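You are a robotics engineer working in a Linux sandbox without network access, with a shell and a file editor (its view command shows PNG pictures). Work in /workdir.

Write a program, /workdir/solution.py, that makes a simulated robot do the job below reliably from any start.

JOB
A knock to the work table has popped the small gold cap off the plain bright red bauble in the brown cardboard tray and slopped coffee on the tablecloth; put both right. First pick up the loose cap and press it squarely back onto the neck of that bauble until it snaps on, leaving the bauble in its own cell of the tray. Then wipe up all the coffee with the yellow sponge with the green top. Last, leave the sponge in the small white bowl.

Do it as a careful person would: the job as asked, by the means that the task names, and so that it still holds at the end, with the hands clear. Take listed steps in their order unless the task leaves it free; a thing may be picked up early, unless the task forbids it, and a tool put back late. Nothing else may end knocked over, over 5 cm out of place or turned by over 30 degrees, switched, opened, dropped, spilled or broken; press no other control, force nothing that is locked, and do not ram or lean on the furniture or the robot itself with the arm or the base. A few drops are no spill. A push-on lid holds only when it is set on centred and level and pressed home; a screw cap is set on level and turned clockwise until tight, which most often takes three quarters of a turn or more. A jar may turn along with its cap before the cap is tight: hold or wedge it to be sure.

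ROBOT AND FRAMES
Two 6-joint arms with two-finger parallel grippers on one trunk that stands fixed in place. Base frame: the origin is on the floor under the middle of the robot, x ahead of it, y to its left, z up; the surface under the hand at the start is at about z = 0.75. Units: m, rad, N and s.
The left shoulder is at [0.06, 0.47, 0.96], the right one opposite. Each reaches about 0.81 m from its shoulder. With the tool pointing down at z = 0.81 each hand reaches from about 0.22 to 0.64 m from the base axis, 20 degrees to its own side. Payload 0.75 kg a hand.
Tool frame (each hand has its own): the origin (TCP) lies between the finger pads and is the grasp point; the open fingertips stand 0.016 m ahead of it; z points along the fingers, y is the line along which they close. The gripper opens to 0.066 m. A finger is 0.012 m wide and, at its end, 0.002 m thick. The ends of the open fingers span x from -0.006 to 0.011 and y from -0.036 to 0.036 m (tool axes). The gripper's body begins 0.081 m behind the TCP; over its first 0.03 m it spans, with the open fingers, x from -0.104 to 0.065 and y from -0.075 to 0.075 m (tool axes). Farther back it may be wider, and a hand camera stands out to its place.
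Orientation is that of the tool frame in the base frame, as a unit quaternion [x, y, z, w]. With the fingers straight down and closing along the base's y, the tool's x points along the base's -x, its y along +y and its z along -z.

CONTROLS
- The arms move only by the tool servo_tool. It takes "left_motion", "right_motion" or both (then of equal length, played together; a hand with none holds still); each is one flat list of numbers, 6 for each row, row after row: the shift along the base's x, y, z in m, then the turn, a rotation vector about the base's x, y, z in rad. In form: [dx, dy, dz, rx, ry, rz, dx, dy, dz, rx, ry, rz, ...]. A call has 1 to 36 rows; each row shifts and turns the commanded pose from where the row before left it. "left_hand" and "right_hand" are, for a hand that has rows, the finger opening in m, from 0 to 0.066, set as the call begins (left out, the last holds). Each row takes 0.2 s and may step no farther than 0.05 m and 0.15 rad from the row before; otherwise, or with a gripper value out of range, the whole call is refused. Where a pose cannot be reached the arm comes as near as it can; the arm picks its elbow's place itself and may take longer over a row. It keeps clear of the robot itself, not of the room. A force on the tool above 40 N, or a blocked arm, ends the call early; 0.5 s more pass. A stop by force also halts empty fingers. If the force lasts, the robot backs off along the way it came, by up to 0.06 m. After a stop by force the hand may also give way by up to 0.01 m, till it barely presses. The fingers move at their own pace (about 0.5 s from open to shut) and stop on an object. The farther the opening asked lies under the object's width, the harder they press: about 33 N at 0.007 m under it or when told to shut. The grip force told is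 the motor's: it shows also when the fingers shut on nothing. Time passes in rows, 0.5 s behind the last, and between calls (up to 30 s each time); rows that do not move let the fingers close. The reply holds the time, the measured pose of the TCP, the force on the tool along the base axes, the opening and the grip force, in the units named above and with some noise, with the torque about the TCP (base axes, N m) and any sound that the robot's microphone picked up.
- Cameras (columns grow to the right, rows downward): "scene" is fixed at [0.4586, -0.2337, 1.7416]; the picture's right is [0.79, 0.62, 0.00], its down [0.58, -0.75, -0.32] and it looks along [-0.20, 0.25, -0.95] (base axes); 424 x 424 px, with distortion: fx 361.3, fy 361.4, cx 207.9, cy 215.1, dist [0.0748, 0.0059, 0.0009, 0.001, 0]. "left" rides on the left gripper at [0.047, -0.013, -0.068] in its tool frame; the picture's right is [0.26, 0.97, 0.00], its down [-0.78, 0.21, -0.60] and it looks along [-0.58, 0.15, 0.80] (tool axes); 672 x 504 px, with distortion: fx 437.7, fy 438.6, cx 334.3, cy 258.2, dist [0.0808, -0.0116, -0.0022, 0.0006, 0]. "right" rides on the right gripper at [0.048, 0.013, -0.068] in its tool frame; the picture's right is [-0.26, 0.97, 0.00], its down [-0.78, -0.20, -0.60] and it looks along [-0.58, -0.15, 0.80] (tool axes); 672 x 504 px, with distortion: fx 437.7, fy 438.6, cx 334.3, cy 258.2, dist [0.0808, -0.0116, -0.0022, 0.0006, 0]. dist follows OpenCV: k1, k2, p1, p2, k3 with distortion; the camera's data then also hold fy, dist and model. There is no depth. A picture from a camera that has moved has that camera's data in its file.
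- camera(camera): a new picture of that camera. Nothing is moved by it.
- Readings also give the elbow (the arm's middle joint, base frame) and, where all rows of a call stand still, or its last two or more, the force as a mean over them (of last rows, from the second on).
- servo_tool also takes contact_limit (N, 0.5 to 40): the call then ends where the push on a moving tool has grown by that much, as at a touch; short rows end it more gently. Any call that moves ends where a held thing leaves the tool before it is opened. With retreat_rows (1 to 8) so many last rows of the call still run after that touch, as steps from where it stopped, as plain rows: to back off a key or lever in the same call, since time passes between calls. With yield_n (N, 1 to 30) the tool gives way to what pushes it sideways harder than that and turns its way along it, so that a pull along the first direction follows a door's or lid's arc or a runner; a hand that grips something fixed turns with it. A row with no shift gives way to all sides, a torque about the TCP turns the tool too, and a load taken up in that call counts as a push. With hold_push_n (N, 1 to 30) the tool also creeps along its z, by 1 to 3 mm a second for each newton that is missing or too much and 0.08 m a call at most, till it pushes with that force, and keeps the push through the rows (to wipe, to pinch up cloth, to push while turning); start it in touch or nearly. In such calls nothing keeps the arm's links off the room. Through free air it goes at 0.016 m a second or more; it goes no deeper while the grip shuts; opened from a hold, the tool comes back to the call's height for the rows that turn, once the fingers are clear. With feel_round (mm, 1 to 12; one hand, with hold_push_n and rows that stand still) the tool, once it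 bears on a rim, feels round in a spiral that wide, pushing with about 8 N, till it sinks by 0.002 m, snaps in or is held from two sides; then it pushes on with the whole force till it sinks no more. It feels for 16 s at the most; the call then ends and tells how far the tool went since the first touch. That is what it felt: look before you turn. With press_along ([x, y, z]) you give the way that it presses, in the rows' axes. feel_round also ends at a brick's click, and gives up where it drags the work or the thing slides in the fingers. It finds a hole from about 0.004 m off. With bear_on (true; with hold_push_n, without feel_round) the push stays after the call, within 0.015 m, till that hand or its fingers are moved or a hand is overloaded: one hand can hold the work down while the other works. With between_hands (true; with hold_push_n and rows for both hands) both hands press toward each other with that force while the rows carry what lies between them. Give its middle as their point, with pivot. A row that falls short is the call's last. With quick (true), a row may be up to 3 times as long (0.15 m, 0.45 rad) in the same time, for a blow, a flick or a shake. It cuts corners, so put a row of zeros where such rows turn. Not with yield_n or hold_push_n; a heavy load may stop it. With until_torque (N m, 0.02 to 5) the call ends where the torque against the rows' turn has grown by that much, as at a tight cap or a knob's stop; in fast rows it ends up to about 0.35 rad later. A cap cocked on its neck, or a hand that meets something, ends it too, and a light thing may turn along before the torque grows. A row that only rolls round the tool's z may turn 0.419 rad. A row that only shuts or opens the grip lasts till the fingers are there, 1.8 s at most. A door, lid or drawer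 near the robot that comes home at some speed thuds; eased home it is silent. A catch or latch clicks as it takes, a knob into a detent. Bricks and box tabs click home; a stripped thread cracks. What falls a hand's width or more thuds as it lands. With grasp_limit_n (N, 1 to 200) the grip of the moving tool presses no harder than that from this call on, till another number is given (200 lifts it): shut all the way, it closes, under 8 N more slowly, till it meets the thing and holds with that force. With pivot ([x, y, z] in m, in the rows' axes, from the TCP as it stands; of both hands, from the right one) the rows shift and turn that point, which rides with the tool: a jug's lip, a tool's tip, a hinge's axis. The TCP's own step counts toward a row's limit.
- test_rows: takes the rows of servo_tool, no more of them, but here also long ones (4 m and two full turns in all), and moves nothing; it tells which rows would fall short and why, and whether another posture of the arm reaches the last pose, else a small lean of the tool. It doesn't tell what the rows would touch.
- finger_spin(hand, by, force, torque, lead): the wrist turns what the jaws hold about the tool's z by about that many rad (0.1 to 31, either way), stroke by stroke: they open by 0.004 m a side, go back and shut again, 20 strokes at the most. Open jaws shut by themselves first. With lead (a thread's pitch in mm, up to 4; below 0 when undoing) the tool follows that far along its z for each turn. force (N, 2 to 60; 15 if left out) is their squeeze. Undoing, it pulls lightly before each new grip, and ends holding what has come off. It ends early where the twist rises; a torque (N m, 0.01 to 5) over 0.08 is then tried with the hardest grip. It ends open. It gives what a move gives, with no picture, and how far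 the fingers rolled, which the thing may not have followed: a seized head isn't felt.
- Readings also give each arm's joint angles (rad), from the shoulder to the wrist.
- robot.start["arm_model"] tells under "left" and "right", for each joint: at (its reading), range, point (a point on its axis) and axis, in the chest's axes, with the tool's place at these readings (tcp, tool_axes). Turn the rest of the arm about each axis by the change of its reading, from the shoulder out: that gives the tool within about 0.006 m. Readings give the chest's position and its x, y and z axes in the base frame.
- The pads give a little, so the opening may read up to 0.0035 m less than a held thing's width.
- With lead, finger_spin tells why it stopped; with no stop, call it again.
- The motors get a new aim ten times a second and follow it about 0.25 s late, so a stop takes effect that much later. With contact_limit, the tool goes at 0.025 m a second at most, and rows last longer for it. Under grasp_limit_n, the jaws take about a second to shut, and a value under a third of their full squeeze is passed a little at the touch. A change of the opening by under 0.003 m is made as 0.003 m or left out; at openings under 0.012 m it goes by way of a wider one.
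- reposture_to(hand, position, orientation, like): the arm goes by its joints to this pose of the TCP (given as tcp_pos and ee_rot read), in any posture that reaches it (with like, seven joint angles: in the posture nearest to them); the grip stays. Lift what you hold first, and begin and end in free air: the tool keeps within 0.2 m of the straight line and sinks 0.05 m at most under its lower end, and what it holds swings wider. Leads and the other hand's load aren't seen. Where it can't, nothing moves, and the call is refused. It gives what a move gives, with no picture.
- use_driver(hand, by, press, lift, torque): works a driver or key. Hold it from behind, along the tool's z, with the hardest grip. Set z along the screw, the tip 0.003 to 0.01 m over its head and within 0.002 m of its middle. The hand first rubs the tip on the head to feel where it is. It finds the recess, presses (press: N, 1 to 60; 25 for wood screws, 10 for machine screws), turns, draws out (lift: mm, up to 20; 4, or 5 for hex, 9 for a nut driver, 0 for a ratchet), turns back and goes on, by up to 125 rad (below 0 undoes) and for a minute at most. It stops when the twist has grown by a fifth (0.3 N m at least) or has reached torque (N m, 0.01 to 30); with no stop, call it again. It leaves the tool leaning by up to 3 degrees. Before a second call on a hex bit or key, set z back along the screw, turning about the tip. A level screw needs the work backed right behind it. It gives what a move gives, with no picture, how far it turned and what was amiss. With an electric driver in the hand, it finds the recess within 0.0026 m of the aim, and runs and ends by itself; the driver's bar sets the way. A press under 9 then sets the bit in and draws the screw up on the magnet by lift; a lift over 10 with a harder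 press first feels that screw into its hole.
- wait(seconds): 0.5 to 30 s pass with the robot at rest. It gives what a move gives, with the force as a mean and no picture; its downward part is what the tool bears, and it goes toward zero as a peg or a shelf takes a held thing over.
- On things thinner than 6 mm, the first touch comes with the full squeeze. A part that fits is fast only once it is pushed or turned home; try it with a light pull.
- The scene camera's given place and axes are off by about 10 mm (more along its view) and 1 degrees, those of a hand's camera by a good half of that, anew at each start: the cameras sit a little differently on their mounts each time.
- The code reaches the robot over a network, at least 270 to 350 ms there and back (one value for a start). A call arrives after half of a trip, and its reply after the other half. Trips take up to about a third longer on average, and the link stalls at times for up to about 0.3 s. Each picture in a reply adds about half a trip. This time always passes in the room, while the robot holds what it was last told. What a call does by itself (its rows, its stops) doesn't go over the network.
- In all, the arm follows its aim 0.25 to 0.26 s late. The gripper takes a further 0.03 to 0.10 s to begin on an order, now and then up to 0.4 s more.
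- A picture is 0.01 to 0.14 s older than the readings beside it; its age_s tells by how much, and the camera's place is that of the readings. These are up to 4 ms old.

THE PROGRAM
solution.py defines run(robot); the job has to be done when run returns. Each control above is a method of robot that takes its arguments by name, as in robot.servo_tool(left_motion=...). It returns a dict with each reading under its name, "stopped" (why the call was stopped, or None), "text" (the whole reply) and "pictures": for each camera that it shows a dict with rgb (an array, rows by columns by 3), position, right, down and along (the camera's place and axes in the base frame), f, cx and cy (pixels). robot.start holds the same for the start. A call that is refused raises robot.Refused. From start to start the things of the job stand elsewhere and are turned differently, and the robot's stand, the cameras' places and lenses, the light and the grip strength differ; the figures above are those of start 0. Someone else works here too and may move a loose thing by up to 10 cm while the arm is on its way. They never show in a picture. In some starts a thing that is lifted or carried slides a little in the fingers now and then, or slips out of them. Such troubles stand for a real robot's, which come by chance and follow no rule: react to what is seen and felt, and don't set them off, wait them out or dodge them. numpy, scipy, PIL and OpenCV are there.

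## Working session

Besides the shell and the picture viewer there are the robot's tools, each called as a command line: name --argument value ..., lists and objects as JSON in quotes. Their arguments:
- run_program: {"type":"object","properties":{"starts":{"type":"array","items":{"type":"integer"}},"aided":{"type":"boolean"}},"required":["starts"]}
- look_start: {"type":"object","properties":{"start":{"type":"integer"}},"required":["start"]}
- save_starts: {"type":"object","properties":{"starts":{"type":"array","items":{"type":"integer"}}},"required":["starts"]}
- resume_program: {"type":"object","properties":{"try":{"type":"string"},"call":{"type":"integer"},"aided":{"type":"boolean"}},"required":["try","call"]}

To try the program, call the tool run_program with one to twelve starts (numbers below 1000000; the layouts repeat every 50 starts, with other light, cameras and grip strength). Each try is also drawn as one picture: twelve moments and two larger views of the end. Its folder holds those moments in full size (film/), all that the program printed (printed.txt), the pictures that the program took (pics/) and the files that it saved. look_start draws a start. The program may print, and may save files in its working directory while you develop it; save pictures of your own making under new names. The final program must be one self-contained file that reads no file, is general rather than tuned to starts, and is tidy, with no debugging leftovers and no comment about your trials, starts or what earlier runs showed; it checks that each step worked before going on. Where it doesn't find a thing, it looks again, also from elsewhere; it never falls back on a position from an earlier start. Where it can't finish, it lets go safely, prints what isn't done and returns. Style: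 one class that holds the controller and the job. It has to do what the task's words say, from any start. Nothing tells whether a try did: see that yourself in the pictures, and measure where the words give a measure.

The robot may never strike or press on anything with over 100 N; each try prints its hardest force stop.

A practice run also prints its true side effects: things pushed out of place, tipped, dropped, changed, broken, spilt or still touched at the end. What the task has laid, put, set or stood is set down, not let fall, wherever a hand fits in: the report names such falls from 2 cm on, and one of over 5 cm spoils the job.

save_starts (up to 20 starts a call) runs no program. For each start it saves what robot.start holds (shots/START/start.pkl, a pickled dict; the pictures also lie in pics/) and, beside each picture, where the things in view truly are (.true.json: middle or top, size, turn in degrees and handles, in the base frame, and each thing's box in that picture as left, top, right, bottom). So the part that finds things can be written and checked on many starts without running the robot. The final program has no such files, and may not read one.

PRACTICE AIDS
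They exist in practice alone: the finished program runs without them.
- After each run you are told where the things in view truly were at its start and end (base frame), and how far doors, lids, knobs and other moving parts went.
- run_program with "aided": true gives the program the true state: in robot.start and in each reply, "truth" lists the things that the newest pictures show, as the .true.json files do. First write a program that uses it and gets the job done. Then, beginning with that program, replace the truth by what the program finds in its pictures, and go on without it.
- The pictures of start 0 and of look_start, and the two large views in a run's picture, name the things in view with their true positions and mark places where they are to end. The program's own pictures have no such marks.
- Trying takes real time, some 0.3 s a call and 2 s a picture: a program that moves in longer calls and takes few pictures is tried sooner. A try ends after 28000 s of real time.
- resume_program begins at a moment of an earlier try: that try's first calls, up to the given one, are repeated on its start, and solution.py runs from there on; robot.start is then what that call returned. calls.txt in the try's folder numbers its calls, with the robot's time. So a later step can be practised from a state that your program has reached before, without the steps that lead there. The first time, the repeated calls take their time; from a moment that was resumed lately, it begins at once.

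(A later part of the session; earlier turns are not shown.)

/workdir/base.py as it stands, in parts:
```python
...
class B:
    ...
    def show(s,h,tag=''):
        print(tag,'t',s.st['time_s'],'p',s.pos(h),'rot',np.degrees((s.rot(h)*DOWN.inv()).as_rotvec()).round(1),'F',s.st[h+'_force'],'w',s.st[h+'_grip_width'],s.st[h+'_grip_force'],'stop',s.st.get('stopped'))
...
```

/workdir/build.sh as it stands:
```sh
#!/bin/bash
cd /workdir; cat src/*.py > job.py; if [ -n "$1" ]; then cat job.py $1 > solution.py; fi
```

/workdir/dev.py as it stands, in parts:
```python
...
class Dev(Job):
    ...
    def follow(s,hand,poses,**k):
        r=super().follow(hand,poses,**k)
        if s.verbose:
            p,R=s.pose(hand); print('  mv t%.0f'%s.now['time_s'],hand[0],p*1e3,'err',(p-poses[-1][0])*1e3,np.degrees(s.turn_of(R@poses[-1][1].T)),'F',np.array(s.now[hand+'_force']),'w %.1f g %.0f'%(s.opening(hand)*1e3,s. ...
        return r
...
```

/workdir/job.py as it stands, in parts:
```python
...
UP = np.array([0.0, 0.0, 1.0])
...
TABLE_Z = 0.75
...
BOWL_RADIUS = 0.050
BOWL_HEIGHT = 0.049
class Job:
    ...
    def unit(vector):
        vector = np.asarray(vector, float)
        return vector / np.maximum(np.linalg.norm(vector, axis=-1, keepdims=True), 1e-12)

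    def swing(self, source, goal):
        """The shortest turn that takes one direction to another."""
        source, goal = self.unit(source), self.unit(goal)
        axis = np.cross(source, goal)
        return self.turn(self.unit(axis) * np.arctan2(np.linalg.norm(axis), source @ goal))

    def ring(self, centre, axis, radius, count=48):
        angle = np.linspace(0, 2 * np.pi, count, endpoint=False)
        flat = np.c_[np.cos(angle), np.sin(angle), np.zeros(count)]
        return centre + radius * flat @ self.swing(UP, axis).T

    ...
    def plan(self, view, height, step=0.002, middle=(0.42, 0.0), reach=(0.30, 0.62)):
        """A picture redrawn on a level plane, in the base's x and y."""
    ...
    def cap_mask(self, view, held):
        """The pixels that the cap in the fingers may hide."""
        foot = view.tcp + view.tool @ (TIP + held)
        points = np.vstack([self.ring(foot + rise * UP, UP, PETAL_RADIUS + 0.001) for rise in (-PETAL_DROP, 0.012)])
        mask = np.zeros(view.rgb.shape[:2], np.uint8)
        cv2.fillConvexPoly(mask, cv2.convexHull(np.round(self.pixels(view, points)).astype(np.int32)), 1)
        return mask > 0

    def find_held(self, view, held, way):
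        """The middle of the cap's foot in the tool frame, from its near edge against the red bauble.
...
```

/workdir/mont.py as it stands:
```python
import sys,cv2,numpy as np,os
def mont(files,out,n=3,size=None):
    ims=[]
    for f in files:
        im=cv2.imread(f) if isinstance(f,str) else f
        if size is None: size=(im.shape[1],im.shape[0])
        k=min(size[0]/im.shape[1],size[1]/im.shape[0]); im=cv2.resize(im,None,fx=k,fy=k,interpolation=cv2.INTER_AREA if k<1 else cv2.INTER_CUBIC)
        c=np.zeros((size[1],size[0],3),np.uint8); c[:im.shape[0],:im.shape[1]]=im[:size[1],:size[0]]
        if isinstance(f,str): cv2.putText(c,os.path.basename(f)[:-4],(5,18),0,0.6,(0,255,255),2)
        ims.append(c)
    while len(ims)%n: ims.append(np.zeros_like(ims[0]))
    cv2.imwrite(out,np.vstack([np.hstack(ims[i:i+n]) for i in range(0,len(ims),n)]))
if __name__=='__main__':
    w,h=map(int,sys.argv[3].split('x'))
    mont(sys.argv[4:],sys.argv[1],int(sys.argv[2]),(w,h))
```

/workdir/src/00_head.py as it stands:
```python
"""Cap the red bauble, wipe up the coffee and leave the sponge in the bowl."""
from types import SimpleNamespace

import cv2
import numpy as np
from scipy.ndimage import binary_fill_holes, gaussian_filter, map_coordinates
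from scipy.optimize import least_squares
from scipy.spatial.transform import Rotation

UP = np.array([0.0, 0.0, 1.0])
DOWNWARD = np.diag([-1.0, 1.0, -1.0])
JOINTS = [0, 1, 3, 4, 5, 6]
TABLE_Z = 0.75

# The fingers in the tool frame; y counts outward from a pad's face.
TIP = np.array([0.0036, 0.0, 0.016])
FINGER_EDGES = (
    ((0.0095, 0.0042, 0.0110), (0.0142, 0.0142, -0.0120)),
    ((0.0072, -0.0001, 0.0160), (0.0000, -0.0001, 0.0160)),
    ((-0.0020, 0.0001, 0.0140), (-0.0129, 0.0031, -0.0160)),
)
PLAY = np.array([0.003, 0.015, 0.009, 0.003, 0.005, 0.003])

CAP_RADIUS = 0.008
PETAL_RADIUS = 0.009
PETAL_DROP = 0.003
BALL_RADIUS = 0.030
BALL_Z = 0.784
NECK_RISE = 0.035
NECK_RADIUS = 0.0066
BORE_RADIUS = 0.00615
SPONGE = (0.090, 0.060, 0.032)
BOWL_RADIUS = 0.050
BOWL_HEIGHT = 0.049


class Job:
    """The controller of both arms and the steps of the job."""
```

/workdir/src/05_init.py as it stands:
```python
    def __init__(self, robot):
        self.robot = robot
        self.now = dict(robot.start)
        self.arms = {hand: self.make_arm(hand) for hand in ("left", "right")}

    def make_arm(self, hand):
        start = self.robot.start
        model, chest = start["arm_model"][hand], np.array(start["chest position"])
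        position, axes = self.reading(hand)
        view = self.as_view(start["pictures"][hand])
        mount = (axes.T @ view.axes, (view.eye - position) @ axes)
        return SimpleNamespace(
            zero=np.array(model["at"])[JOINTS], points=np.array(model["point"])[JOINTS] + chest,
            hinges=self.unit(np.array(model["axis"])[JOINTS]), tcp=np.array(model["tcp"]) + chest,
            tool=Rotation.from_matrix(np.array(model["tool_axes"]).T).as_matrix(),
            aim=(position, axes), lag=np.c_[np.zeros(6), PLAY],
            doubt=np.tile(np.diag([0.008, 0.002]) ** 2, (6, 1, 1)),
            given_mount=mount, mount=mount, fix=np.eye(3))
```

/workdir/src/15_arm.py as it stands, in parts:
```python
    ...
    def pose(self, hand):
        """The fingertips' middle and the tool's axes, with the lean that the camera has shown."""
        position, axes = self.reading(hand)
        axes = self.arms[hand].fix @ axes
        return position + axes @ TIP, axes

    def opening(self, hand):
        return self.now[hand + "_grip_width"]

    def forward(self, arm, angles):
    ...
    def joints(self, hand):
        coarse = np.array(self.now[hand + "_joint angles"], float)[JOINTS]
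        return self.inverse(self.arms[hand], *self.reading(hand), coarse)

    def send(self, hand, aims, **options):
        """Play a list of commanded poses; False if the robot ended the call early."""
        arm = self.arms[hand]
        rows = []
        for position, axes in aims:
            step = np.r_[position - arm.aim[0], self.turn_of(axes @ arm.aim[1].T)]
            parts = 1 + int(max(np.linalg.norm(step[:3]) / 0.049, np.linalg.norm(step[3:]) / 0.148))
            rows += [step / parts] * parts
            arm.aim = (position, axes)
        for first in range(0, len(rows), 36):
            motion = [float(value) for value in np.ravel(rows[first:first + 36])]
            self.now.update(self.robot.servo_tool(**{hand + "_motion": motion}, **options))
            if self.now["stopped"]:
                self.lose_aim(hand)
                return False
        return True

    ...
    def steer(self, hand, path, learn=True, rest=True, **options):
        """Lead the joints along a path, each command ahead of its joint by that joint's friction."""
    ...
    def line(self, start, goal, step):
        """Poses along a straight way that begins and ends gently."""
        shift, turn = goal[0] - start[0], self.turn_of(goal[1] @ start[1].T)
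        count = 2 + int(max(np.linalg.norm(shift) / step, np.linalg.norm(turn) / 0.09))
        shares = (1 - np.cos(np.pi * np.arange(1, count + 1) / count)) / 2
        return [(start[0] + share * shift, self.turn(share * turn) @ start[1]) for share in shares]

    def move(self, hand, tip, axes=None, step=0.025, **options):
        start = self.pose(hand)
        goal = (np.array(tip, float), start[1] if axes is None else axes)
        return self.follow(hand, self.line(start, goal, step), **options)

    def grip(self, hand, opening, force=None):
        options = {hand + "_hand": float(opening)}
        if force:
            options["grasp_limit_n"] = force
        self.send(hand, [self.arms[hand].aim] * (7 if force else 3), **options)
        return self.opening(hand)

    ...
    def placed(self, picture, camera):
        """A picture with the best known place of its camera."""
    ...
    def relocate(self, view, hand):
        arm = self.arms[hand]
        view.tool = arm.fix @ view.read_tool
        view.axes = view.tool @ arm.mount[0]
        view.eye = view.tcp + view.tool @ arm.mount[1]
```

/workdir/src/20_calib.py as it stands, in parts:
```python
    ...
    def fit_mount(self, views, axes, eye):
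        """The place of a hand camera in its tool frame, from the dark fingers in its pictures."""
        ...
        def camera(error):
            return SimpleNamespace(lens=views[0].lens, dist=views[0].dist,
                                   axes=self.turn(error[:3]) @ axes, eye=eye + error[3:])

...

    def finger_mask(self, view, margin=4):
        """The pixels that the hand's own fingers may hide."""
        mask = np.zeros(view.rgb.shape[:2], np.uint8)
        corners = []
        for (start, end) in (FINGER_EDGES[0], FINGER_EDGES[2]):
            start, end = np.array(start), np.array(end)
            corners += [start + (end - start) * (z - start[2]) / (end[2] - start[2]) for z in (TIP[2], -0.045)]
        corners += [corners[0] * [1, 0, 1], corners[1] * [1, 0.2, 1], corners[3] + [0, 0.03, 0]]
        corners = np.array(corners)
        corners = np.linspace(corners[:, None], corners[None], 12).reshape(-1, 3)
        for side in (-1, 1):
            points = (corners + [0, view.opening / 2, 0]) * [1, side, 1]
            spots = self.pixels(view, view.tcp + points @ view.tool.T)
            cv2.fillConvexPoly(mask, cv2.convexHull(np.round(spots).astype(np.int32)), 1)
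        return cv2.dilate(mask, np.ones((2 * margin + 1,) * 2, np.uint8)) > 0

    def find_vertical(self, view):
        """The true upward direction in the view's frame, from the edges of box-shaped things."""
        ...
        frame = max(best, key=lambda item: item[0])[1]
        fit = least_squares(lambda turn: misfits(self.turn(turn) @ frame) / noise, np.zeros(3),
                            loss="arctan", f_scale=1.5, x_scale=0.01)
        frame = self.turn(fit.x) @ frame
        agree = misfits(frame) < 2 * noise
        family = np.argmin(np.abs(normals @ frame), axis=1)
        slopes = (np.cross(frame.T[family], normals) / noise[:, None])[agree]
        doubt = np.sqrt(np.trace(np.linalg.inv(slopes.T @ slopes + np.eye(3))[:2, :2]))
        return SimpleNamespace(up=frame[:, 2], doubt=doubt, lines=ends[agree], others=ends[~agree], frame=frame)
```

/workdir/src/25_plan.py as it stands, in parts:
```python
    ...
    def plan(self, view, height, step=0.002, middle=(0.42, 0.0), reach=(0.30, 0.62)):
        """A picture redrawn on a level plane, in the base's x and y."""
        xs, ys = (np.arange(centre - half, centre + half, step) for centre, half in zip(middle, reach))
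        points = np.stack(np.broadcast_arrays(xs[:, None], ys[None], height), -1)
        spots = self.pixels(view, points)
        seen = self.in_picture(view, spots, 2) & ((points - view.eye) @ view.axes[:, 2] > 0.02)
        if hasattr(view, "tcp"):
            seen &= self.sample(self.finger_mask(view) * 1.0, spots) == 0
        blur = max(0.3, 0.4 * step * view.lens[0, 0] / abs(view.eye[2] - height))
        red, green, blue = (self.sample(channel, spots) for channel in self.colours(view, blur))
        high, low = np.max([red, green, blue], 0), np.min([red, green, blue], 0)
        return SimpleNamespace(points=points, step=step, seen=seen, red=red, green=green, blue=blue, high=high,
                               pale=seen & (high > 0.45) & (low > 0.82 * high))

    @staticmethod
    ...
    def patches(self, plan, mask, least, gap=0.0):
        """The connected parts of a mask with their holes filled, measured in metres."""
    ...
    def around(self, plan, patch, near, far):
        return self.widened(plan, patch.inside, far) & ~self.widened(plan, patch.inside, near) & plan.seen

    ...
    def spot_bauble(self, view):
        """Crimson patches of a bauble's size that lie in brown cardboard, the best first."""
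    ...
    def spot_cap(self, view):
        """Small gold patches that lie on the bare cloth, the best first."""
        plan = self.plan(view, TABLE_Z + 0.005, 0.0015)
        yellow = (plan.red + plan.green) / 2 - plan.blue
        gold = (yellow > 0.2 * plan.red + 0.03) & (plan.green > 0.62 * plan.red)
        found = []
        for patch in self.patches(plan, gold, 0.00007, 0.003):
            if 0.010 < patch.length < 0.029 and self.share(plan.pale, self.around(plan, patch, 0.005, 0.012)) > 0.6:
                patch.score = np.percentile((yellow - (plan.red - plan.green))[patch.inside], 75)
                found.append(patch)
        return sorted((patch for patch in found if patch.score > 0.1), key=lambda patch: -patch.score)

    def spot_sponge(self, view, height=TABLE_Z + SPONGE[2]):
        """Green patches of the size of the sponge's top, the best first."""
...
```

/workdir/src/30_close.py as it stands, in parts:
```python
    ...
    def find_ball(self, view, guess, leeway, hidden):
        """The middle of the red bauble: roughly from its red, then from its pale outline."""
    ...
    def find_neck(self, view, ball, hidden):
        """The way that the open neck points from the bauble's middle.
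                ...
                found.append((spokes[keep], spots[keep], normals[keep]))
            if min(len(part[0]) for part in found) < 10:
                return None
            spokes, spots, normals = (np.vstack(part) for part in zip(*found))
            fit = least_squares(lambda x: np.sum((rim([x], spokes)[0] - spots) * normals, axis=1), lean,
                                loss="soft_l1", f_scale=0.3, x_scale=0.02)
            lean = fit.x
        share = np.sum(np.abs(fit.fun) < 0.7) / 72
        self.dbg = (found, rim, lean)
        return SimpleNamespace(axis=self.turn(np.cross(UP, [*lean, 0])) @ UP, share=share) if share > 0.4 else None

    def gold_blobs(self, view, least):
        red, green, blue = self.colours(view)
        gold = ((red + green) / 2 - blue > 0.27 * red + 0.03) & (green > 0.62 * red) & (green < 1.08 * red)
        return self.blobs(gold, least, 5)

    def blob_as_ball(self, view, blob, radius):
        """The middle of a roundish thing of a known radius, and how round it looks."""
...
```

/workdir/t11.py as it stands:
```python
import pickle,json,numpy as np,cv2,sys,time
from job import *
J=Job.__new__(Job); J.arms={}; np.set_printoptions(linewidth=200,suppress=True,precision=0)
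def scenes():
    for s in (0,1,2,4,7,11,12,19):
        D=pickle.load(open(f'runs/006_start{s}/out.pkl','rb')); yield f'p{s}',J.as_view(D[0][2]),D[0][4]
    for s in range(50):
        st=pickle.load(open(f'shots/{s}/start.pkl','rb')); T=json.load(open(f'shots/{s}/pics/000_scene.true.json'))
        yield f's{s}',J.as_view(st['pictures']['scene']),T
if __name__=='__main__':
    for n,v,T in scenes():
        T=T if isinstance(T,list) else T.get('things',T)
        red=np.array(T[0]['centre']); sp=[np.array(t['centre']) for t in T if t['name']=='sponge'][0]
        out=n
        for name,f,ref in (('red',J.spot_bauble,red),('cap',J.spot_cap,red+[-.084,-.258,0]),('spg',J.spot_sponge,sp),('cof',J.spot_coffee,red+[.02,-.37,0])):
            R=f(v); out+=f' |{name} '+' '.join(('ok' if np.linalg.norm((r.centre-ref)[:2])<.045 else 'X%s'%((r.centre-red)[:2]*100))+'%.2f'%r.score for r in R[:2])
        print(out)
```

View /workdir/tmp/a.png

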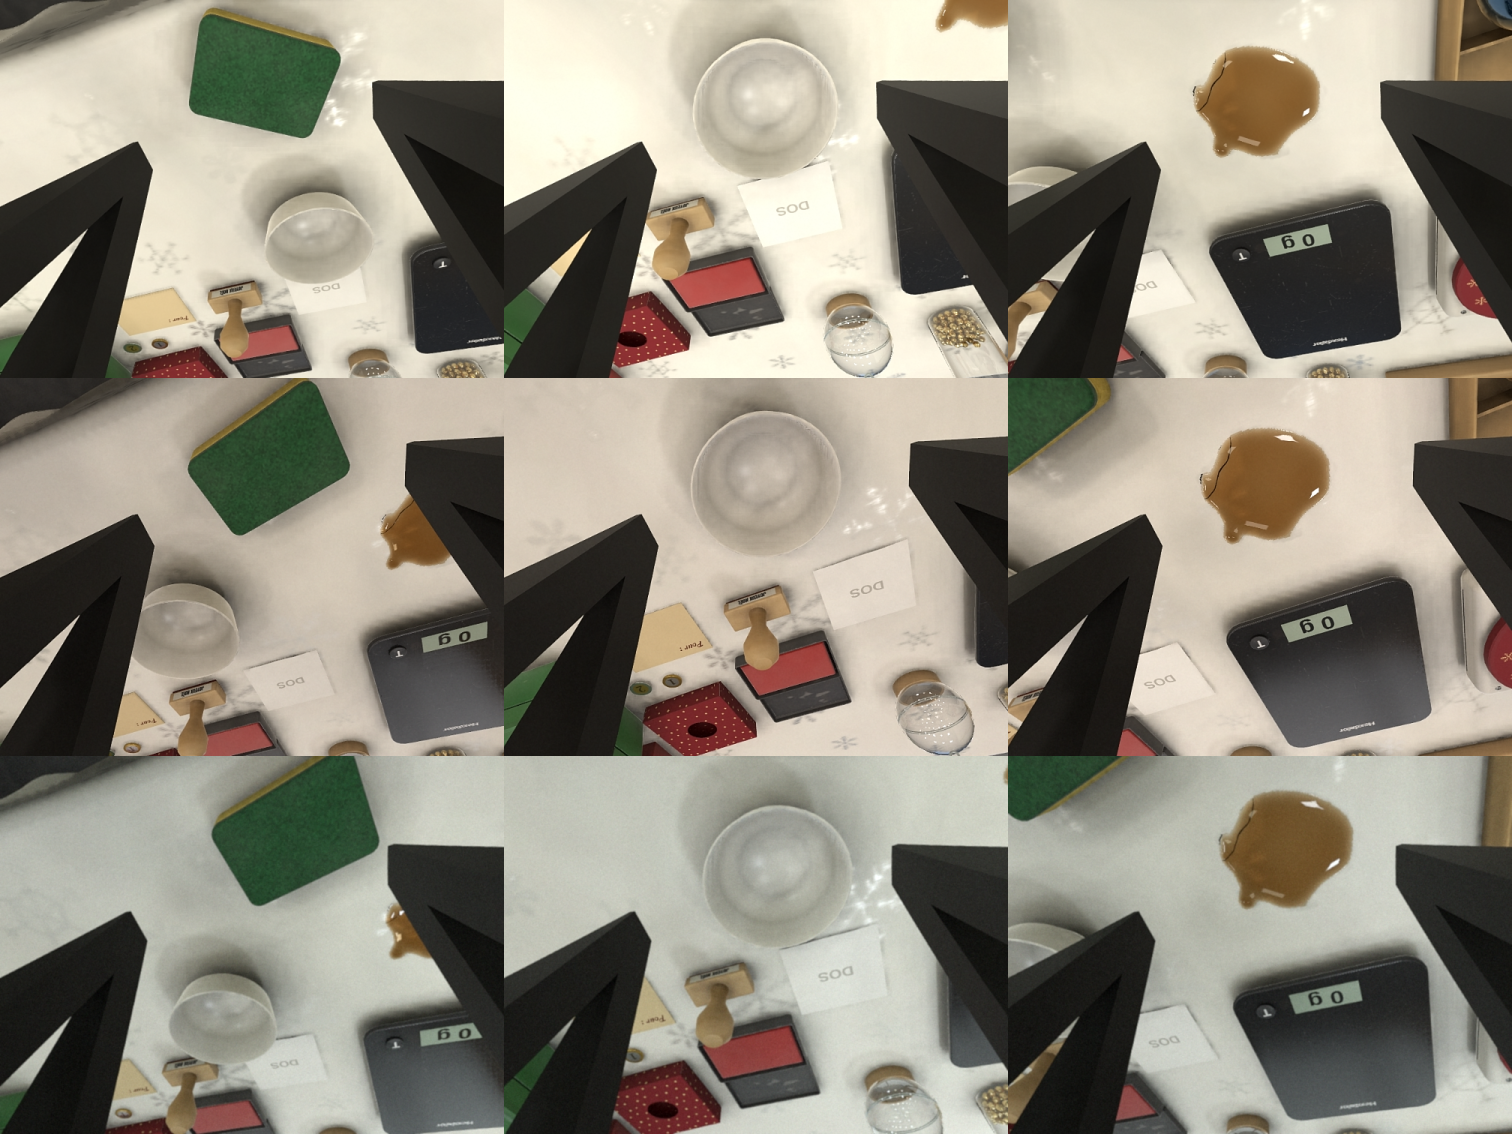

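```bash
cd /workdir && cat > t13.py <<'E'
from t11 import *
from mont import mont
ims=[]
for n,v,T in list(scenes())[:32]:
    T=T if isinstance(T,list) else T.get('things',T)
    b=[t['centre'] for t in T if 'bowl' in t['name']]
    if not b: continue
    P=J.plan(v,.799,.001,b[0][:2],(.09,.09))
    ims.append(np.clip((np.dstack([P.blue,P.green,P.red])-.4)*380,0,255).astype(np.uint8))
mont(ims,'tmp/a.png',8,(180,180))
E
python3 t13.py
```

```text
(no output)
```

View /workdir/tmp/a.png

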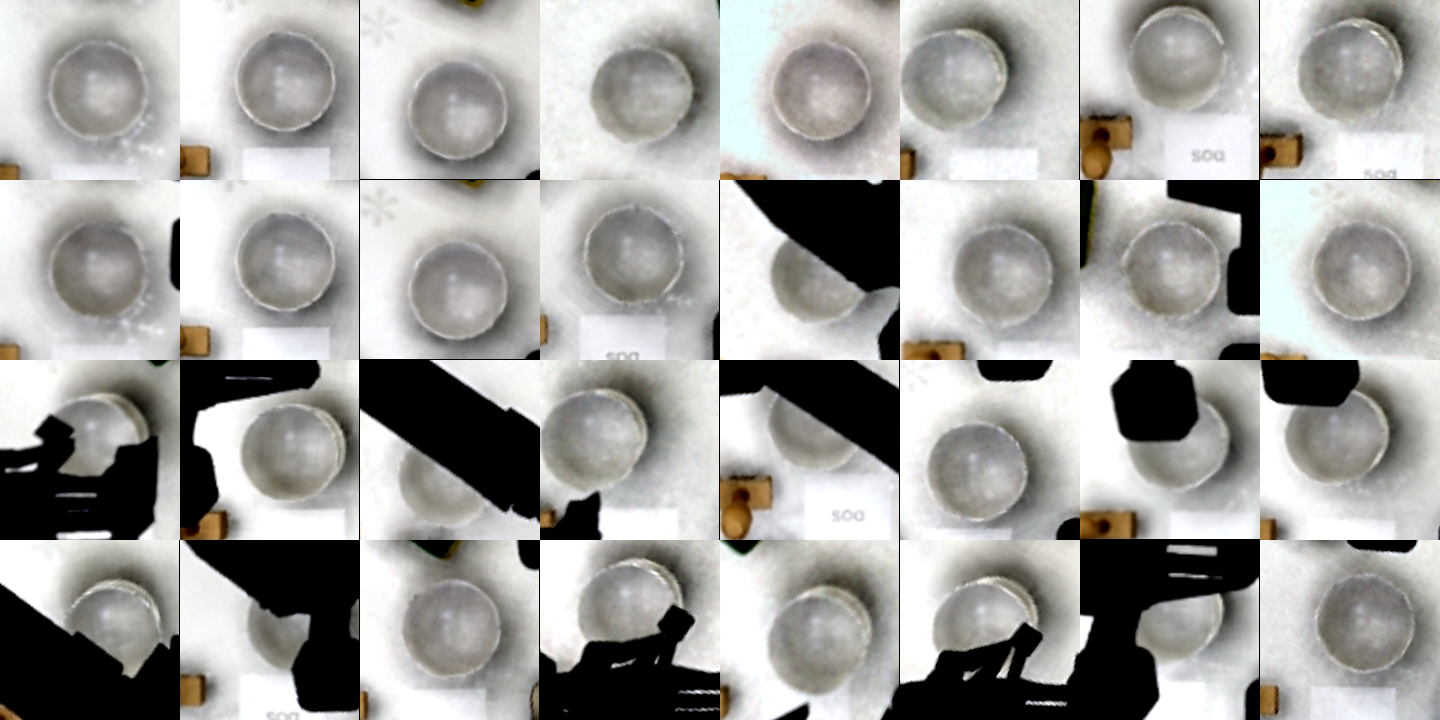

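```bash
cd /workdir && python3 - <<'E'
s=open('src/25_plan.py').read()
s+='''    def spot_bowl(self, view):
        """White discs of the bowl's size that brighten toward their rim all the way round, the best first."""
        plan = self.plan(view, TABLE_Z + BOWL_HEIGHT, 0.0015)
        white = plan.seen & (plan.high > 0.3) & (np.minimum(plan.green, plan.blue) > 0.8 * plan.high)
        shade = np.float32(np.where(white, plan.green, np.nan))

        def shifted(spoke):
            return cv2.warpAffine(shade, np.c_[np.eye(2), -spoke[1::-1] / plan.step], shade.shape[::-1],
                                  borderValue=np.nan)

        spokes = self.ring(np.zeros(3), UP, 1.0, 40)
        score = np.zeros(shade.shape)
        for spoke in spokes:
            rise = shifted((BOWL_RADIUS - 0.0012) * spoke) - shifted((BOWL_RADIUS - 0.006) * spoke)
            score += np.nan_to_num(np.clip(rise / 0.05, -1, 1) + 0 * shifted(0.6 * BOWL_RADIUS * spoke)) / len(spokes)
        found = self.patches(plan, score > 0.45, 0.0)
        for patch in found:
            weight = (score[patch.inside] - 0.45) ** 2
            patch.centre, patch.score = weight @ patch.points / weight.sum(), score[patch.inside].max()
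        return sorted(found, key=lambda patch: -patch.score)

'''
s=s.replace('''        return SimpleNamespace(points=points, step=step, seen=seen, red=red, green=green, blue=blue, high=high,
                               pale=seen & (high > 0.45) & (low > 0.82 * high))
''','''        pale = seen & (high > 0.4) & (low > 0.8 * high)
        _, labels, stats, _ = cv2.connectedComponentsWithStats(np.uint8(pale), connectivity=4)
        cloth = pale & (stats[labels, 4] * step ** 2 > 0.004)
        return SimpleNamespace(points=points, step=step, seen=seen, red=red, green=green, blue=blue, high=high,
                               cloth=cloth)
''').replace('plan.pale','plan.cloth')
open('src/25_plan.py','w').write(s)
s=open('t11.py').read()
s=s.replace("out=n\n","out=n; bw=[np.array(t['centre']) for t in T if 'bowl' in t['name']]+[red]\n").replace("('red',J.spot_bauble,red),","").replace("('spg',J.spot_sponge,sp),('cof',J.spot_coffee,red+[.02,-.37,0])","('bowl',J.spot_bowl,bw[0])").replace("print(out)","print(out,end=' ;; ')")
open('t11.py','w').write(s)
E
./build.sh; time python3 t11.py
```

```text
p0 |cap ok0.17 |bowl ok0.93 X[ 19. -23.]0.47 ;; p1 |cap ok0.20 |bowl ok0.99 X[29.  0.]0.64 ;; p2 |cap ok0.22 X[  1. -12.]0.19 |bowl ok0.89 ok0.47 ;; p4 |cap ok0.21 X[ 24. -83.]0.14 |bowl ok0.73 X[27. -1.]0.53 ;; p7 |cap X[ -2. -11.]0.18 ok0.17 |bowl ok0.85 X[29.  0.]0.49 ;; p11 |cap ok0.20 |bowl ok0.74 ok0.54 ;; p12 |cap ok0.18 |bowl ok0.88 X[ -1. -59.]0.56 ;; p19 |cap ok0.21 X[ 22. -85.]0.15 |bowl ok0.91 X[  1. -56.]0.59 ;; s0 |cap ok0.18 |bowl ok0.95 ok0.46 ;; s1 |cap ok0.21 |bowl ok0.97 X[29.  0.]0.65 ;; s2 |cap ok0.21 X[  0. -12.]0.20 |bowl ok0.82 ;; s3 |cap ok0.19 |bowl ok1.00 ;; s4 |cap ok0.21 X[ 24. -83.]0.14 |bowl ok0.52 X[27. -1.]0.51 ;; s5 |cap ok0.18 |bowl ok0.84 ok0.53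 ;; s6 |cap ok0.23 |bowl ok0.85 X[29. -2.]0.58 ;; s7 |cap X[ -2. -11.]0.18 ok0.16 |bowl ok0.91 ok0.49 ;; s8 |cap ok0.21 |bowl X[ 14. -31.]0.51 X[ 17. -12.]0.48 ;; s9 |cap ok0.23 X[ 24. -82.]0.17 |bowl ok0.90 X[  7. -48.]0.57 ;; s10 |cap ok0.21 X[ 26. -85.]0.17 |bowl X[21. 25.]0.58 X[21. 24.]0.53 ;; s11 |cap ok0.20 |bowl ok0.68 X[  2. -60.]0.53 ;; s12 |cap ok0.17 |bowl ok0.54 X[ 33. -52.]0.52 ;; s13 |cap ok0.24 |bowl ok0.82 ok0.48 ;; s14 |cap ok0.21 |bowl ok0.55 ok0.47 ;; s15 |cap ok0.21 |bowl ok0.75 ok0.57 ;; s16 |cap ok0.20 |bowl ok0.58 X[  3. -51.]0.49 ;; s17 |cap ok0.22 |bowl  ;; s18 |cap ok0.18 |bowl ok0.84 X[25.  7.]0.55 ;; s19 |cap ok0.20 X[ 22. -85.]0.17 |bowl X[  1. -56.]0.49 X[  1. -57.]0.49 ;; s20 |cap ok0.21 |bowl ok0.89 ok0.50 ;; s21 |cap ok0.20 X[ 24. -86.]0.14 |bowl ok0.52 ok0.51 ;; s22 |cap ok0.21 X[ 22. -86.]0.15 |bowl ok0.48 X[ 17. -14.]0.46 ;; s23 |cap ok0.22 |bowl ok0.98 ;; s24 |cap ok0.18 X[ 23. -83.]0.15 |bowl ok0.89 X[28.  1.]0.61 ;; s25 |cap ok0.19 |bowl ok0.92 ok0.50 ;; s26 |cap ok0.21 |bowl ok0.81 X[27.  1.]0.49 ;; s27 |cap ok0.20 |bowl ok0.78 X[ 15. -36.]0.49 ;; s28 |cap ok0.21 X[ 24. -84.]0.14 |bowl ok0.56 ok0.52 ;; s29 |cap ok0.22 |bowl ok0.87 X[ 17. -34.]0.53 ;; s30 |cap ok0.20 |bowl ok0.64 X[29. 12.]0.53 ;; s31 |cap ok0.23 |bowl ok0.93 X[ 18. -31.]0.49 ;; s32 |cap ok0.20 |bowl ok0.51 X[17. 17.]0.50 ;; s33 |cap ok0.22 |bowl ok0.80 X[ 18. -42.]0.50 ;; s34 |cap ok0.20 |bowl ok0.98 ok0.48 ;; s35 |cap ok0.20 X[ -1. -14.]0.19 |bowl ok0.96 X[30. -2.]0.55 ;; s36 |cap ok0.19 |bowl ok0.75 X[28. -1.]0.61 ;; s37 |cap ok0.19 |bowl ok0.71 ok0.50 ;; s38 |cap X[ -1. -15.]0.21 ok0.20 |bowl X[ 17. -32.]0.49 ;; s39 |cap X[ 16. -87.]0.23 ok0.21 |bowl ok0.91 X[27.  1.]0.53 ;; s40 |cap ok0.20 |bowl ok0.80 X[ 34. -53.]0.58 ;; s41 |cap ok0.20 X[ -2. -12.]0.18 |bowl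 ok0.85 X[ -5. -45.]0.51 ;; s42 |cap ok0.23 |bowl X[16. 14.]0.53 ok0.53 ;; s43 |cap X[-2. -4.]0.20 X[ -2. -12.]0.17 |bowl ok0.83 X[  7. -54.]0.49 ;; s44 |cap ok0.19 X[ 25. -86.]0.15 |bowl ok0.59 X[ 15. -35.]0.56 ;; s45 |cap ok0.22 |bowl ok0.86 X[ 20. -33.]0.56 ;; s46 |cap ok0.22 |bowl ok0.78 ok0.55 ;; s47 |cap ok0.19 |bowl ok0.79 X[29. -4.]0.51 ;; s48 |cap ok0.19 |bowl ok0.85 X[ 17. -42.]0.55 ;; s49 |cap ok0.20 |bowl ok0.55 X[ 16. -39.]0.50 ;; 
real	0m21.067s
user	0m24.498s
sys	0m2.348s
```

```bash
cd /workdir && python3 - <<'E'
s=open('src/25_plan.py').read()
s=s.replace('''            if 0.010 < patch.length < 0.029 and self.share(plan.cloth, self.around(plan, patch, 0.005, 0.012)) > 0.6:
''','''            if 0.010 < patch.length < 0.029 and all(self.share(plan.cloth, self.around(plan, patch, *band)) > 0.5
                                                    for band in ((0.005, 0.012), (0.022, 0.034))):
''')
s=s.replace('''        return sorted((patch for patch in found if patch.score > 0.1), key=lambda patch: -patch.score)
''','''        return sorted((patch for patch in found if patch.score > 0.1),
                      key=lambda patch: np.linalg.norm(patch.centre - self.ball))
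''').replace('"""Small gold patches that lie on the bare cloth, the best first."""','"""Small gold patches that lie on the bare cloth, the nearest to the bauble first."""')
s=s.replace("        return sorted(found, key=lambda patch: -patch.score)\n","        return sorted((patch for patch in found if patch.score > 0.6), key=lambda patch: -patch.score)\n")
open('src/25_plan.py','w').write(s)

s=open('src/00_head.py').read()
s=s.replace("PLAY = np.array([0.003, 0.015, 0.009, 0.003, 0.005, 0.003])","""PLAY = np.array([0.003, 0.015, 0.009, 0.003, 0.005, 0.003])
STIFFNESS = np.array([120.0, 200.0, 260.0, 40.0, 37.0, 40.0])
OPEN = 0.066
REACH = 0.585
TRAVEL_Z = 0.88""").replace("DOWNWARD =","AHEAD = np.array([1.0, 0.0, 0.0])\nNOWHERE = np.zeros(3)\nDOWNWARD =").replace("CAP_RADIUS = 0.008","CAP_RADIUS = 0.008\nCAP_HEIGHT = 0.0085")
open('src/00_head.py','w').write(s)

s=open('src/05_init.py').read()
s=s.replace('''for hand in ("left", "right")}
''','''for hand in ("left", "right")}
        self.ball = self.arms["left"].tcp
        self.table = None
        self.snapped = False
''').replace("given_mount=mount, mount=mount, fix=np.eye(3))","given_mount=mount, mount=mount, mount_views=[], fix=np.eye(3), laden=False)")
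open('src/05_init.py','w').write(s)

s=open('src/15_arm.py').read()
s=s.replace('''            if self.now["stopped"]:
''','''            self.snapped |= "snap" in self.now["text"].partition("heard:")[2]
            if self.now["stopped"]:
''')
s=s.replace('''    def grip(self''','''    def settle(self, hand, tip, axes, tolerance, tries=5, **options):
        """Move again and again till the fingertips rest near enough to a place."""
        for _ in range(tries):
            if not self.move(hand, tip, axes, **options):
                return False
            if np.linalg.norm(self.pose(hand)[0] - tip) < tolerance:
                break
        return True

    def travel(self, hand, tip, axes=DOWNWARD, **options):
        """Go up, across above everything on the table, and down."""
        start, goal = self.pose(hand), (np.array(tip, float), axes)
        if np.linalg.norm((goal[0] - start[0])[:2]) < 0.02:
            return self.move(hand, *goal, **options)
        corners = [(np.r_[place[:2], max(place[2], TRAVEL_Z)], facing) for place, facing in (start, goal)]
        stops = [start] + corners + [goal]
        legs = [leg for leg in zip(stops, stops[1:]) if np.linalg.norm(leg[0][0] - leg[1][0]) > 0]
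        return self.follow(hand, [pose for leg in legs for pose in self.line(*leg, 0.025)], **options)

    def point(self, hand, offset):
        """The place of a point that rides with the fingertips, and how each joint moves it."""
        arm = self.arms[hand]
        position, axes, jacobian = self.forward(arm, self.joints(hand))
        lever = arm.fix @ axes @ (TIP + offset)
        return position + lever, jacobian[:3] + np.cross(jacobian[3:].T, lever).T

    def dip(self, hand, offset, height, **options):
        """Raise or lower a point by the shoulder alone, so that friction holds the other joints still."""
        angles = self.joints(hand)
        place, jacobian = self.point(hand, offset)
        change = np.eye(6)[1] * (height - place[2]) / jacobian[2, 1]
        return self.steer(hand, [angles + share * change for share in (0.25, 0.5, 0.75, 1)], learn=False, **options)

    def press(self, hand, force):
        """Push straight down: each joint is asked for as much more as its share of the force bends it."""
        arm = self.arms[hand]
        bend = -force * self.point(hand, NOWHERE)[1][2] / STIFFNESS
        bend[1] += arm.lag[1, 1] if force else 0
        goal = self.forward(arm, self.joints(hand) + arm.lag[:, 0] + bend)[:2]
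        return self.send(hand, self.line(arm.aim, goal, 1.0))

    def outreach(self, hand, place):
        """The level way from the shoulder to a place."""
        return (place - self.arms[hand].points[1]) * [1, 1, 0]

    def within(self, hand, place, reach):
        way = self.outreach(hand, place)
        return place - self.unit(way) * max(np.linalg.norm(way) - reach, 0)

    def grip(self''')
open('src/15_arm.py','w').write(s)

s=open('src/20_calib.py').read()
s=s.replace('''    def finger_mask(''','''    def learn_mount(self, hand, view):
        """Refine the camera's place on its hand with one more picture of the empty fingers."""
        arm = self.arms[hand]
        if len(arm.mount_views) < 3 and not arm.laden:
            arm.mount_views.append(view)
            axes, eye, share = self.fit_mount(arm.mount_views, *arm.given_mount)
            if share > 0.3:
                arm.mount = (axes, eye)
            else:
                arm.mount_views.pop()
            self.relocate(view, hand)

    def learn_lean(self, hand, view):
        """Correct the tool's read orientation by the upright and level edges in a picture."""
        vertical = self.find_vertical(view)
        if vertical and vertical.doubt < 0.015:
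            self.arms[hand].fix = self.swing(vertical.up, UP) @ self.arms[hand].fix
            self.relocate(view, hand)

    def finger_mask(''')
s=s.replace("SimpleNamespace(up=frame[:, 2], doubt=doubt, lines=ends[agree], others=ends[~agree], frame=frame)","SimpleNamespace(up=frame[:, 2], doubt=doubt)")
open('src/20_calib.py','w').write(s)
s=open('src/30_close.py').read()
s=s.replace("        self.dbg = (found, rim, lean)\n","")
s+='''    def find_cap(self, view, guess, leeway):
        """The line of sight to the middle of the cap that is nearest to a guess, if one is near enough."""
        sights = []
        for blob in self.gold_blobs(view, 120):
            centre, roundness = self.blob_as_ball(view, blob, CAP_RADIUS)
            sight, distance = self.unit(centre - view.eye), np.linalg.norm(guess - view.eye)
            if roundness > 0.55 and 0.6 < np.linalg.norm(centre - view.eye) / distance < 1.3:
                sights.append((np.linalg.norm(np.cross(sight, guess - view.eye)), sight))
        miss, sight = min(sights, key=lambda item: item[0], default=(np.inf, None))
        return sight if miss < leeway else None

'''
open('src/30_close.py','w').write(s)
E
cat > src/38_seek.py <<'E'
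    # ------------------------------------------------------------ searching

    def clearance(self, plan, free):
        """How far each place on a plan is from all that is not free."""
        return cv2.distanceTransform(np.uint8(np.pad(free, 1)), cv2.DIST_L2, 5)[1:-1, 1:-1] * plan.step

    def survey(self):
        """A picture from the scene camera with both arms out of its way; it also renews the map of the table."""
        for hand in self.arms:
            self.stand_aside(hand)
        view = self.look("scene")
        self.table = self.plan(view, TABLE_Z)
        for bowl in self.spot_bowl(view)[:1]:
            self.table.cloth &= np.linalg.norm((self.table.points - bowl.centre)[..., :2], axis=-1) > BOWL_RADIUS
        return view

    def bare_spot(self, near, room):
        """The nearest place on the cloth with that much room around it."""
        clear = self.clearance(self.table, self.table.cloth)
        places = self.table.points[clear >= min(room, clear.max())]
        return places[np.linalg.norm(places - near, axis=1).argmin()]

    def stand_aside(self, hand):
        """Take a hand to its own side; a laden one stays low above bare cloth."""
        side = np.sign(self.arms[hand].points[1, 1])
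        place, axes = np.array([0.25, 0.5 * side, 1.03]), DOWNWARD
        if self.arms[hand].laden:
            place = np.r_[self.bare_spot([0.25, 0.5 * side, TABLE_Z], 0.08)[:2], TRAVEL_Z]
        if np.linalg.norm(self.pose(hand)[0] - place) > 0.03:
            self.travel(hand, place, axes)

    def look_down_at(self, hand, place, height=0.15):
        """A picture from above, with the place in the gap between the fingers."""
        self.travel(hand, self.within(hand, np.r_[place[:2], TABLE_Z + height] - 0.15 * height * AHEAD, 0.56))
        view = self.look(hand)
        self.learn_mount(hand, view)
        return view

    def guesses(self, hand, spot):
        """Where a thing seems to be: by the scene camera, twice, and then by the hand's own from several places."""
        for _ in range(2):
            yield from spot(self.survey())[:2]
        for y in np.sign(self.arms[hand].points[1, 1]) * np.array([0.0, 0.15, 0.3, 0.45]):
            for x in (0.28, 0.42):
                yield from spot(self.look_down_at(hand, np.array([x, y]), 0.22))[:1]

    def locate(self, hand, spot, name, guess=None):
        """Bring a hand above a thing; gives the picture from there and the thing's patch in it."""
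        known = [] if guess is None else [guess]
        for place in chain(known, (patch.centre for patch in self.guesses(hand, spot))):
            for _ in range(3):
                view = self.look_down_at(hand, place)
                near = [patch for patch in spot(view) if np.linalg.norm((patch.centre - place)[:2]) < 0.15]
                if not near:
                    break
                if np.linalg.norm((near[0].centre - place)[:2]) < 0.03:
                    return view, near[0]
                place = near[0].centre
        raise RuntimeError(f"the {name} was not found")

E
cat > src/40_cap.py <<'E'
    # -------------------------------------------------------------- the cap

    def cap_bauble(self):
        baubles = self.spot_bauble(self.survey())
        self.ball = baubles[0].centre if baubles else self.locate("left", self.spot_bauble, "red bauble")[1].centre
        axis = None
        for _ in range(8):
            if axis is not None:
                self.press_from_above(axis)
            else:
                self.snapped = False
                held = self.take_cap("left")
                if held is None:
                    continue
                self.set_cap_on(held)
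            axis = self.cap_on_neck()
            if axis is not None and self.snapped:
                return
        raise RuntimeError("the cap did not snap on")

    def take_cap(self, hand):
        """Pick the cap off the cloth; gives the middle of its foot in the tool frame, from the fingertips."""
        self.grip(hand, OPEN)
        view, patch = self.locate(hand, self.spot_cap, "cap")
        self.learn_lean(hand, view)
        foot = self.cap_on_cloth(view, patch.centre * [1, 1, 0] + TABLE_Z * UP, 0.03)
        if foot is None:
            return None
        self.move(hand, foot + 0.04 * UP, DOWNWARD, **{hand + "_hand": 0.04})
        view = self.look(hand)
        self.learn_mount(hand, view)
        foot = self.cap_on_cloth(view, foot, 0.015)
        if foot is None:
            return None
        self.move(hand, foot + 0.025 * UP, DOWNWARD)
        self.move(hand, foot + 0.008 * UP, DOWNWARD)
        self.dip(hand, NOWHERE, foot[2] - 0.006, rest=False)
        foot[2] = self.pose(hand)[0][2]
        self.dip(hand, NOWHERE, foot[2] + 0.006)
        self.move(hand, foot + 0.010 * UP, DOWNWARD)
        foot = self.cap_on_cloth(self.look(hand), foot, 0.008)
        if foot is None:
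            return None
        self.settle(hand, foot + 0.003 * UP, DOWNWARD, 0.0012, 6)
        self.grip(hand, 0, 200)
        if not self.has_cap(hand):
            self.grip(hand, 0.04)
            return None
        self.arms[hand].laden = True
        tip, axes = self.pose(hand)
        return axes.T @ (foot + 0.001 * UP - tip) * [1, 0, 1]

    def cap_on_cloth(self, view, foot, leeway):
        sight = self.find_cap(view, foot + 0.004 * UP, leeway)
        return None if sight is None else view.eye + sight * (foot[2] + 0.004 - view.eye[2]) / sight[2] - 0.004 * UP

    def has_cap(self, hand):
        return 0.012 < self.opening(hand) < 0.0175

    def see_ball(self, held=None):
        """Look at the bauble from where the hand is and note its middle; None if it doesn't show."""
        view = self.look("left")
        view.hidden = self.finger_mask(view) | (held is not None and self.cap_mask(view, held))
        ball = self.find_ball(view, self.ball, 0, view.hidden) or self.find_ball(view, self.ball, 0.015, view.hidden)
        if ball is None:
            return None
        self.ball = ball.centre
        return view

    def come_over_ball(self, held):
        view, patch = self.locate("left", self.spot_bauble, "red bauble", self.ball)
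        self.ball = patch.centre
        self.move("left", self.ball + 0.09 * UP, DOWNWARD)
        view = self.look("left")
        hidden = self.finger_mask(view) | (held is not None and self.cap_mask(view, held))
        self.learn_lean("left", view)
        ball = self.find_ball(view, self.ball, 0.02, hidden)
        if ball:
            self.ball = ball.centre

    def set_cap_on(self, held):
        """Try the cap on the neck with light touches till it sinks, press it, and let go."""
        hand, axis, lost = "left", UP, True
        for _ in range(30):
            if lost:
                self.come_over_ball(held)
            lost = True
            if not self.has_cap(hand):
                break
            self.move(hand, self.ball + NECK_RISE * axis + [0.006, 0, 0.040] - DOWNWARD @ held, DOWNWARD)
            view = self.see_ball(held)
            neck = view and self.find_neck(view, self.ball, view.hidden)
            if not neck:
                continue
            axis = neck.axis
            self.move(hand, self.ball + NECK_RISE * axis + [0.001, -0.0007, 0.005] - DOWNWARD @ held, DOWNWARD)
            view = self.see_ball(held)
            seen = view and self.find_held(view, held, AHEAD)
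            if seen is None:
                continue
            held, mouth, lost = seen, self.ball + NECK_RISE * axis, False
            self.line_up(held, mouth)
            self.dip(hand, held, mouth[2] - 0.006, rest=False)
            if self.sunk(held, mouth) > 0.0025:
                for force in (6, 10, 13):
                    if self.snapped or self.sunk(held, mouth) > 0.0065 or not self.press(hand, force):
                        break
                self.press(hand, 0)
                break
            self.dip(hand, held, mouth[2] + 0.005)
        else:
            raise RuntimeError("the cap did not go onto the neck")
        self.grip(hand, 0.03)
        self.arms[hand].laden = False

    def sunk(self, held, mouth):
        return mouth[2] - self.point("left", held)[0][2]

    def line_up(self, held, mouth):
        """Nudge the base joint and the wrist till a dip of the shoulder would land the cap on the mouth."""
        for _ in range(8):
            angles = self.joints("left")
            foot, jacobian = self.point("left", held)
            slant = jacobian[:, 1] / jacobian[2, 1]
            landing = (jacobian - np.outer(slant, jacobian[2]))[:2, [0, 4]]
            change = np.zeros(6)
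            change[[0, 4]] = np.linalg.solve(landing, (mouth - foot + slant * (foot - mouth)[2])[:2])
            size = np.abs(change) * np.linalg.norm(jacobian, axis=0)
            if size.max() > 0.003 or not 0.0015 < (foot - mouth)[2] < 0.008:
                self.move("left", mouth + 0.004 * slant - DOWNWARD @ held, DOWNWARD)
            elif size.max() > 0.0003:
                change[size <= 0.0003] = 0
                self.steer("left", [angles + change / 2, angles + change])
            else:
                break

    def cap_on_neck(self):
        """The way from the bauble's middle to the cap on it; None if the neck is bare."""
        for height in (0.07, 0.085, 0.1):
            self.travel("left", self.ball + height * UP)
            view = self.see_ball()
            sight = view and self.find_cap(view, self.ball + (NECK_RISE + 0.001) * UP, 0.016)
            if sight is not None:
                foot_of_ball = view.eye + sight * (sight @ (self.ball - view.eye))
                depth = np.sqrt(max((NECK_RISE + 0.001) ** 2 - np.sum((foot_of_ball - self.ball) ** 2), 0))
                return self.unit(foot_of_ball - depth * sight - self.ball)
        return None

    def press_from_above(self, axis):
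        """Pinch the cap's loop, so that the fingertips bear on its shoulders, and push it home."""
        hand = "left"
        top = self.ball + (NECK_RISE - 0.0035 + CAP_HEIGHT) * axis
        lean = np.linalg.norm(axis[:2])
        self.move(hand, top + 0.015 * UP, DOWNWARD, left_hand=0.03)
        for rise in (0.002, 0.004):
            self.settle(hand, top + (rise + CAP_RADIUS * lean) * UP, DOWNWARD, 0.0012)
            if self.grip(hand, 0, 10) < 0.012:
                for force in (6, 11, 16, 21, 26):
                    strayed = np.linalg.norm((self.pose(hand)[0] - top)[:2]) > 0.006
                    if self.snapped or strayed or not self.press(hand, force):
                        break
                self.press(hand, 0)
                self.grip(hand, 0.03)
                return
            self.grip(hand, 0.03)

E
sed -i 's/^from types import/from itertools import chain\nfrom types import/' src/00_head.py
cat > devbase.py <<'E'

import pickle
np.set_printoptions(linewidth=200,suppress=True,precision=1)
class Dev(Job):
    def __init__(s,robot):
        s.views=[]; s.file=open('log.txt','w'); super().__init__(robot)
    def say(s,*a): print('t%.0f'%s.now['time_s'],*a,file=s.file,flush=True)
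    def sound(s):
        return ' '.join(l for l in s.now['text'].split('\n') if not l.startswith(('left','right','chest','time_s')))
    def send(s,hand,aims,**k):
        r=super().send(hand,aims,**k)
        s.say('   .',hand[0],s.pose(hand)[0]*1e3,'F',np.array(s.now[hand+'_force']),'w %.1f g %.0f'%(s.opening(hand)*1e3,s.now[hand+'_grip_force']),s.sound())
        if s.sound(): s.say('!!',s.sound()[:150])
        return r
    def look(s,c):
        r=s.robot.camera(camera=c); s.last_truth=r.get('truth'); v=s.placed(r['pictures'][c],c); v.truth=s.last_truth; s.views.append((c,s.now['time_s'],v))
        T=s.last_truth or []
        near=[(t['name'][:8],t['centre'],t.get('tilt')) for t in T if t['name']=='sponge' or 'baub' in t['name'] and np.linalg.norm(np.array(t['centre'])-s.ball)<.055]
        s.say('  look',len(s.views)-1,c,near[:3] if c!='scene' else ''); return v
    def dump(s):
        for c,t,v in s.views: v.__dict__.pop('hidden',None)
        pickle.dump(s.views,open('views.pkl','wb'))
def brief(x):
    if isinstance(x,np.ndarray): return str(x*1e3) if x.size<4 else '.'
    if isinstance(x,(float,np.floating)): return '%.4g'%x
    if isinstance(x,(list,tuple)): return '('+' '.join(map(brief,x[:4]))+')'
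    if isinstance(x,SimpleNamespace): return 'view' if hasattr(x,'rgb') else '{'+' '.join(k+'='+brief(v) for k,v in vars(x).items() if k in('centre','score','share','axis','way','doubt','length','width','up'))+'}'
    return getattr(x,'__name__',str(x))
def traced(name,before=False):
    f=getattr(Job,name)
    def g(s,*a,**k):
        if before: s.say('>',name,brief(a))
        r=f(s,*a,**k)
        if not before or r is not None: s.say(name,brief(r))
        return r
    g.__name__=name; setattr(Dev,name,g)
for n in 'spot_cap spot_bauble spot_sponge spot_coffee spot_bowl find_vertical find_neck find_held sunk cap_on_neck cap_on_cloth find_sponge'.split():
    if hasattr(Job,n): traced(n)
for n in 'take_cap set_cap_on press_from_above press locate take_sponge wipe put_sponge'.split():
    if hasattr(Job,n): traced(n,True)
E
cat > devrun.py <<'E'
def run(robot):
    J=Dev(robot)
    try: J.cap_bauble(); print('done')
    finally: J.dump()
E
cat devbase.py devrun.py > dev.py; ./build.sh dev.py; python3 -c "import solution"
```

```text
(no output)
```

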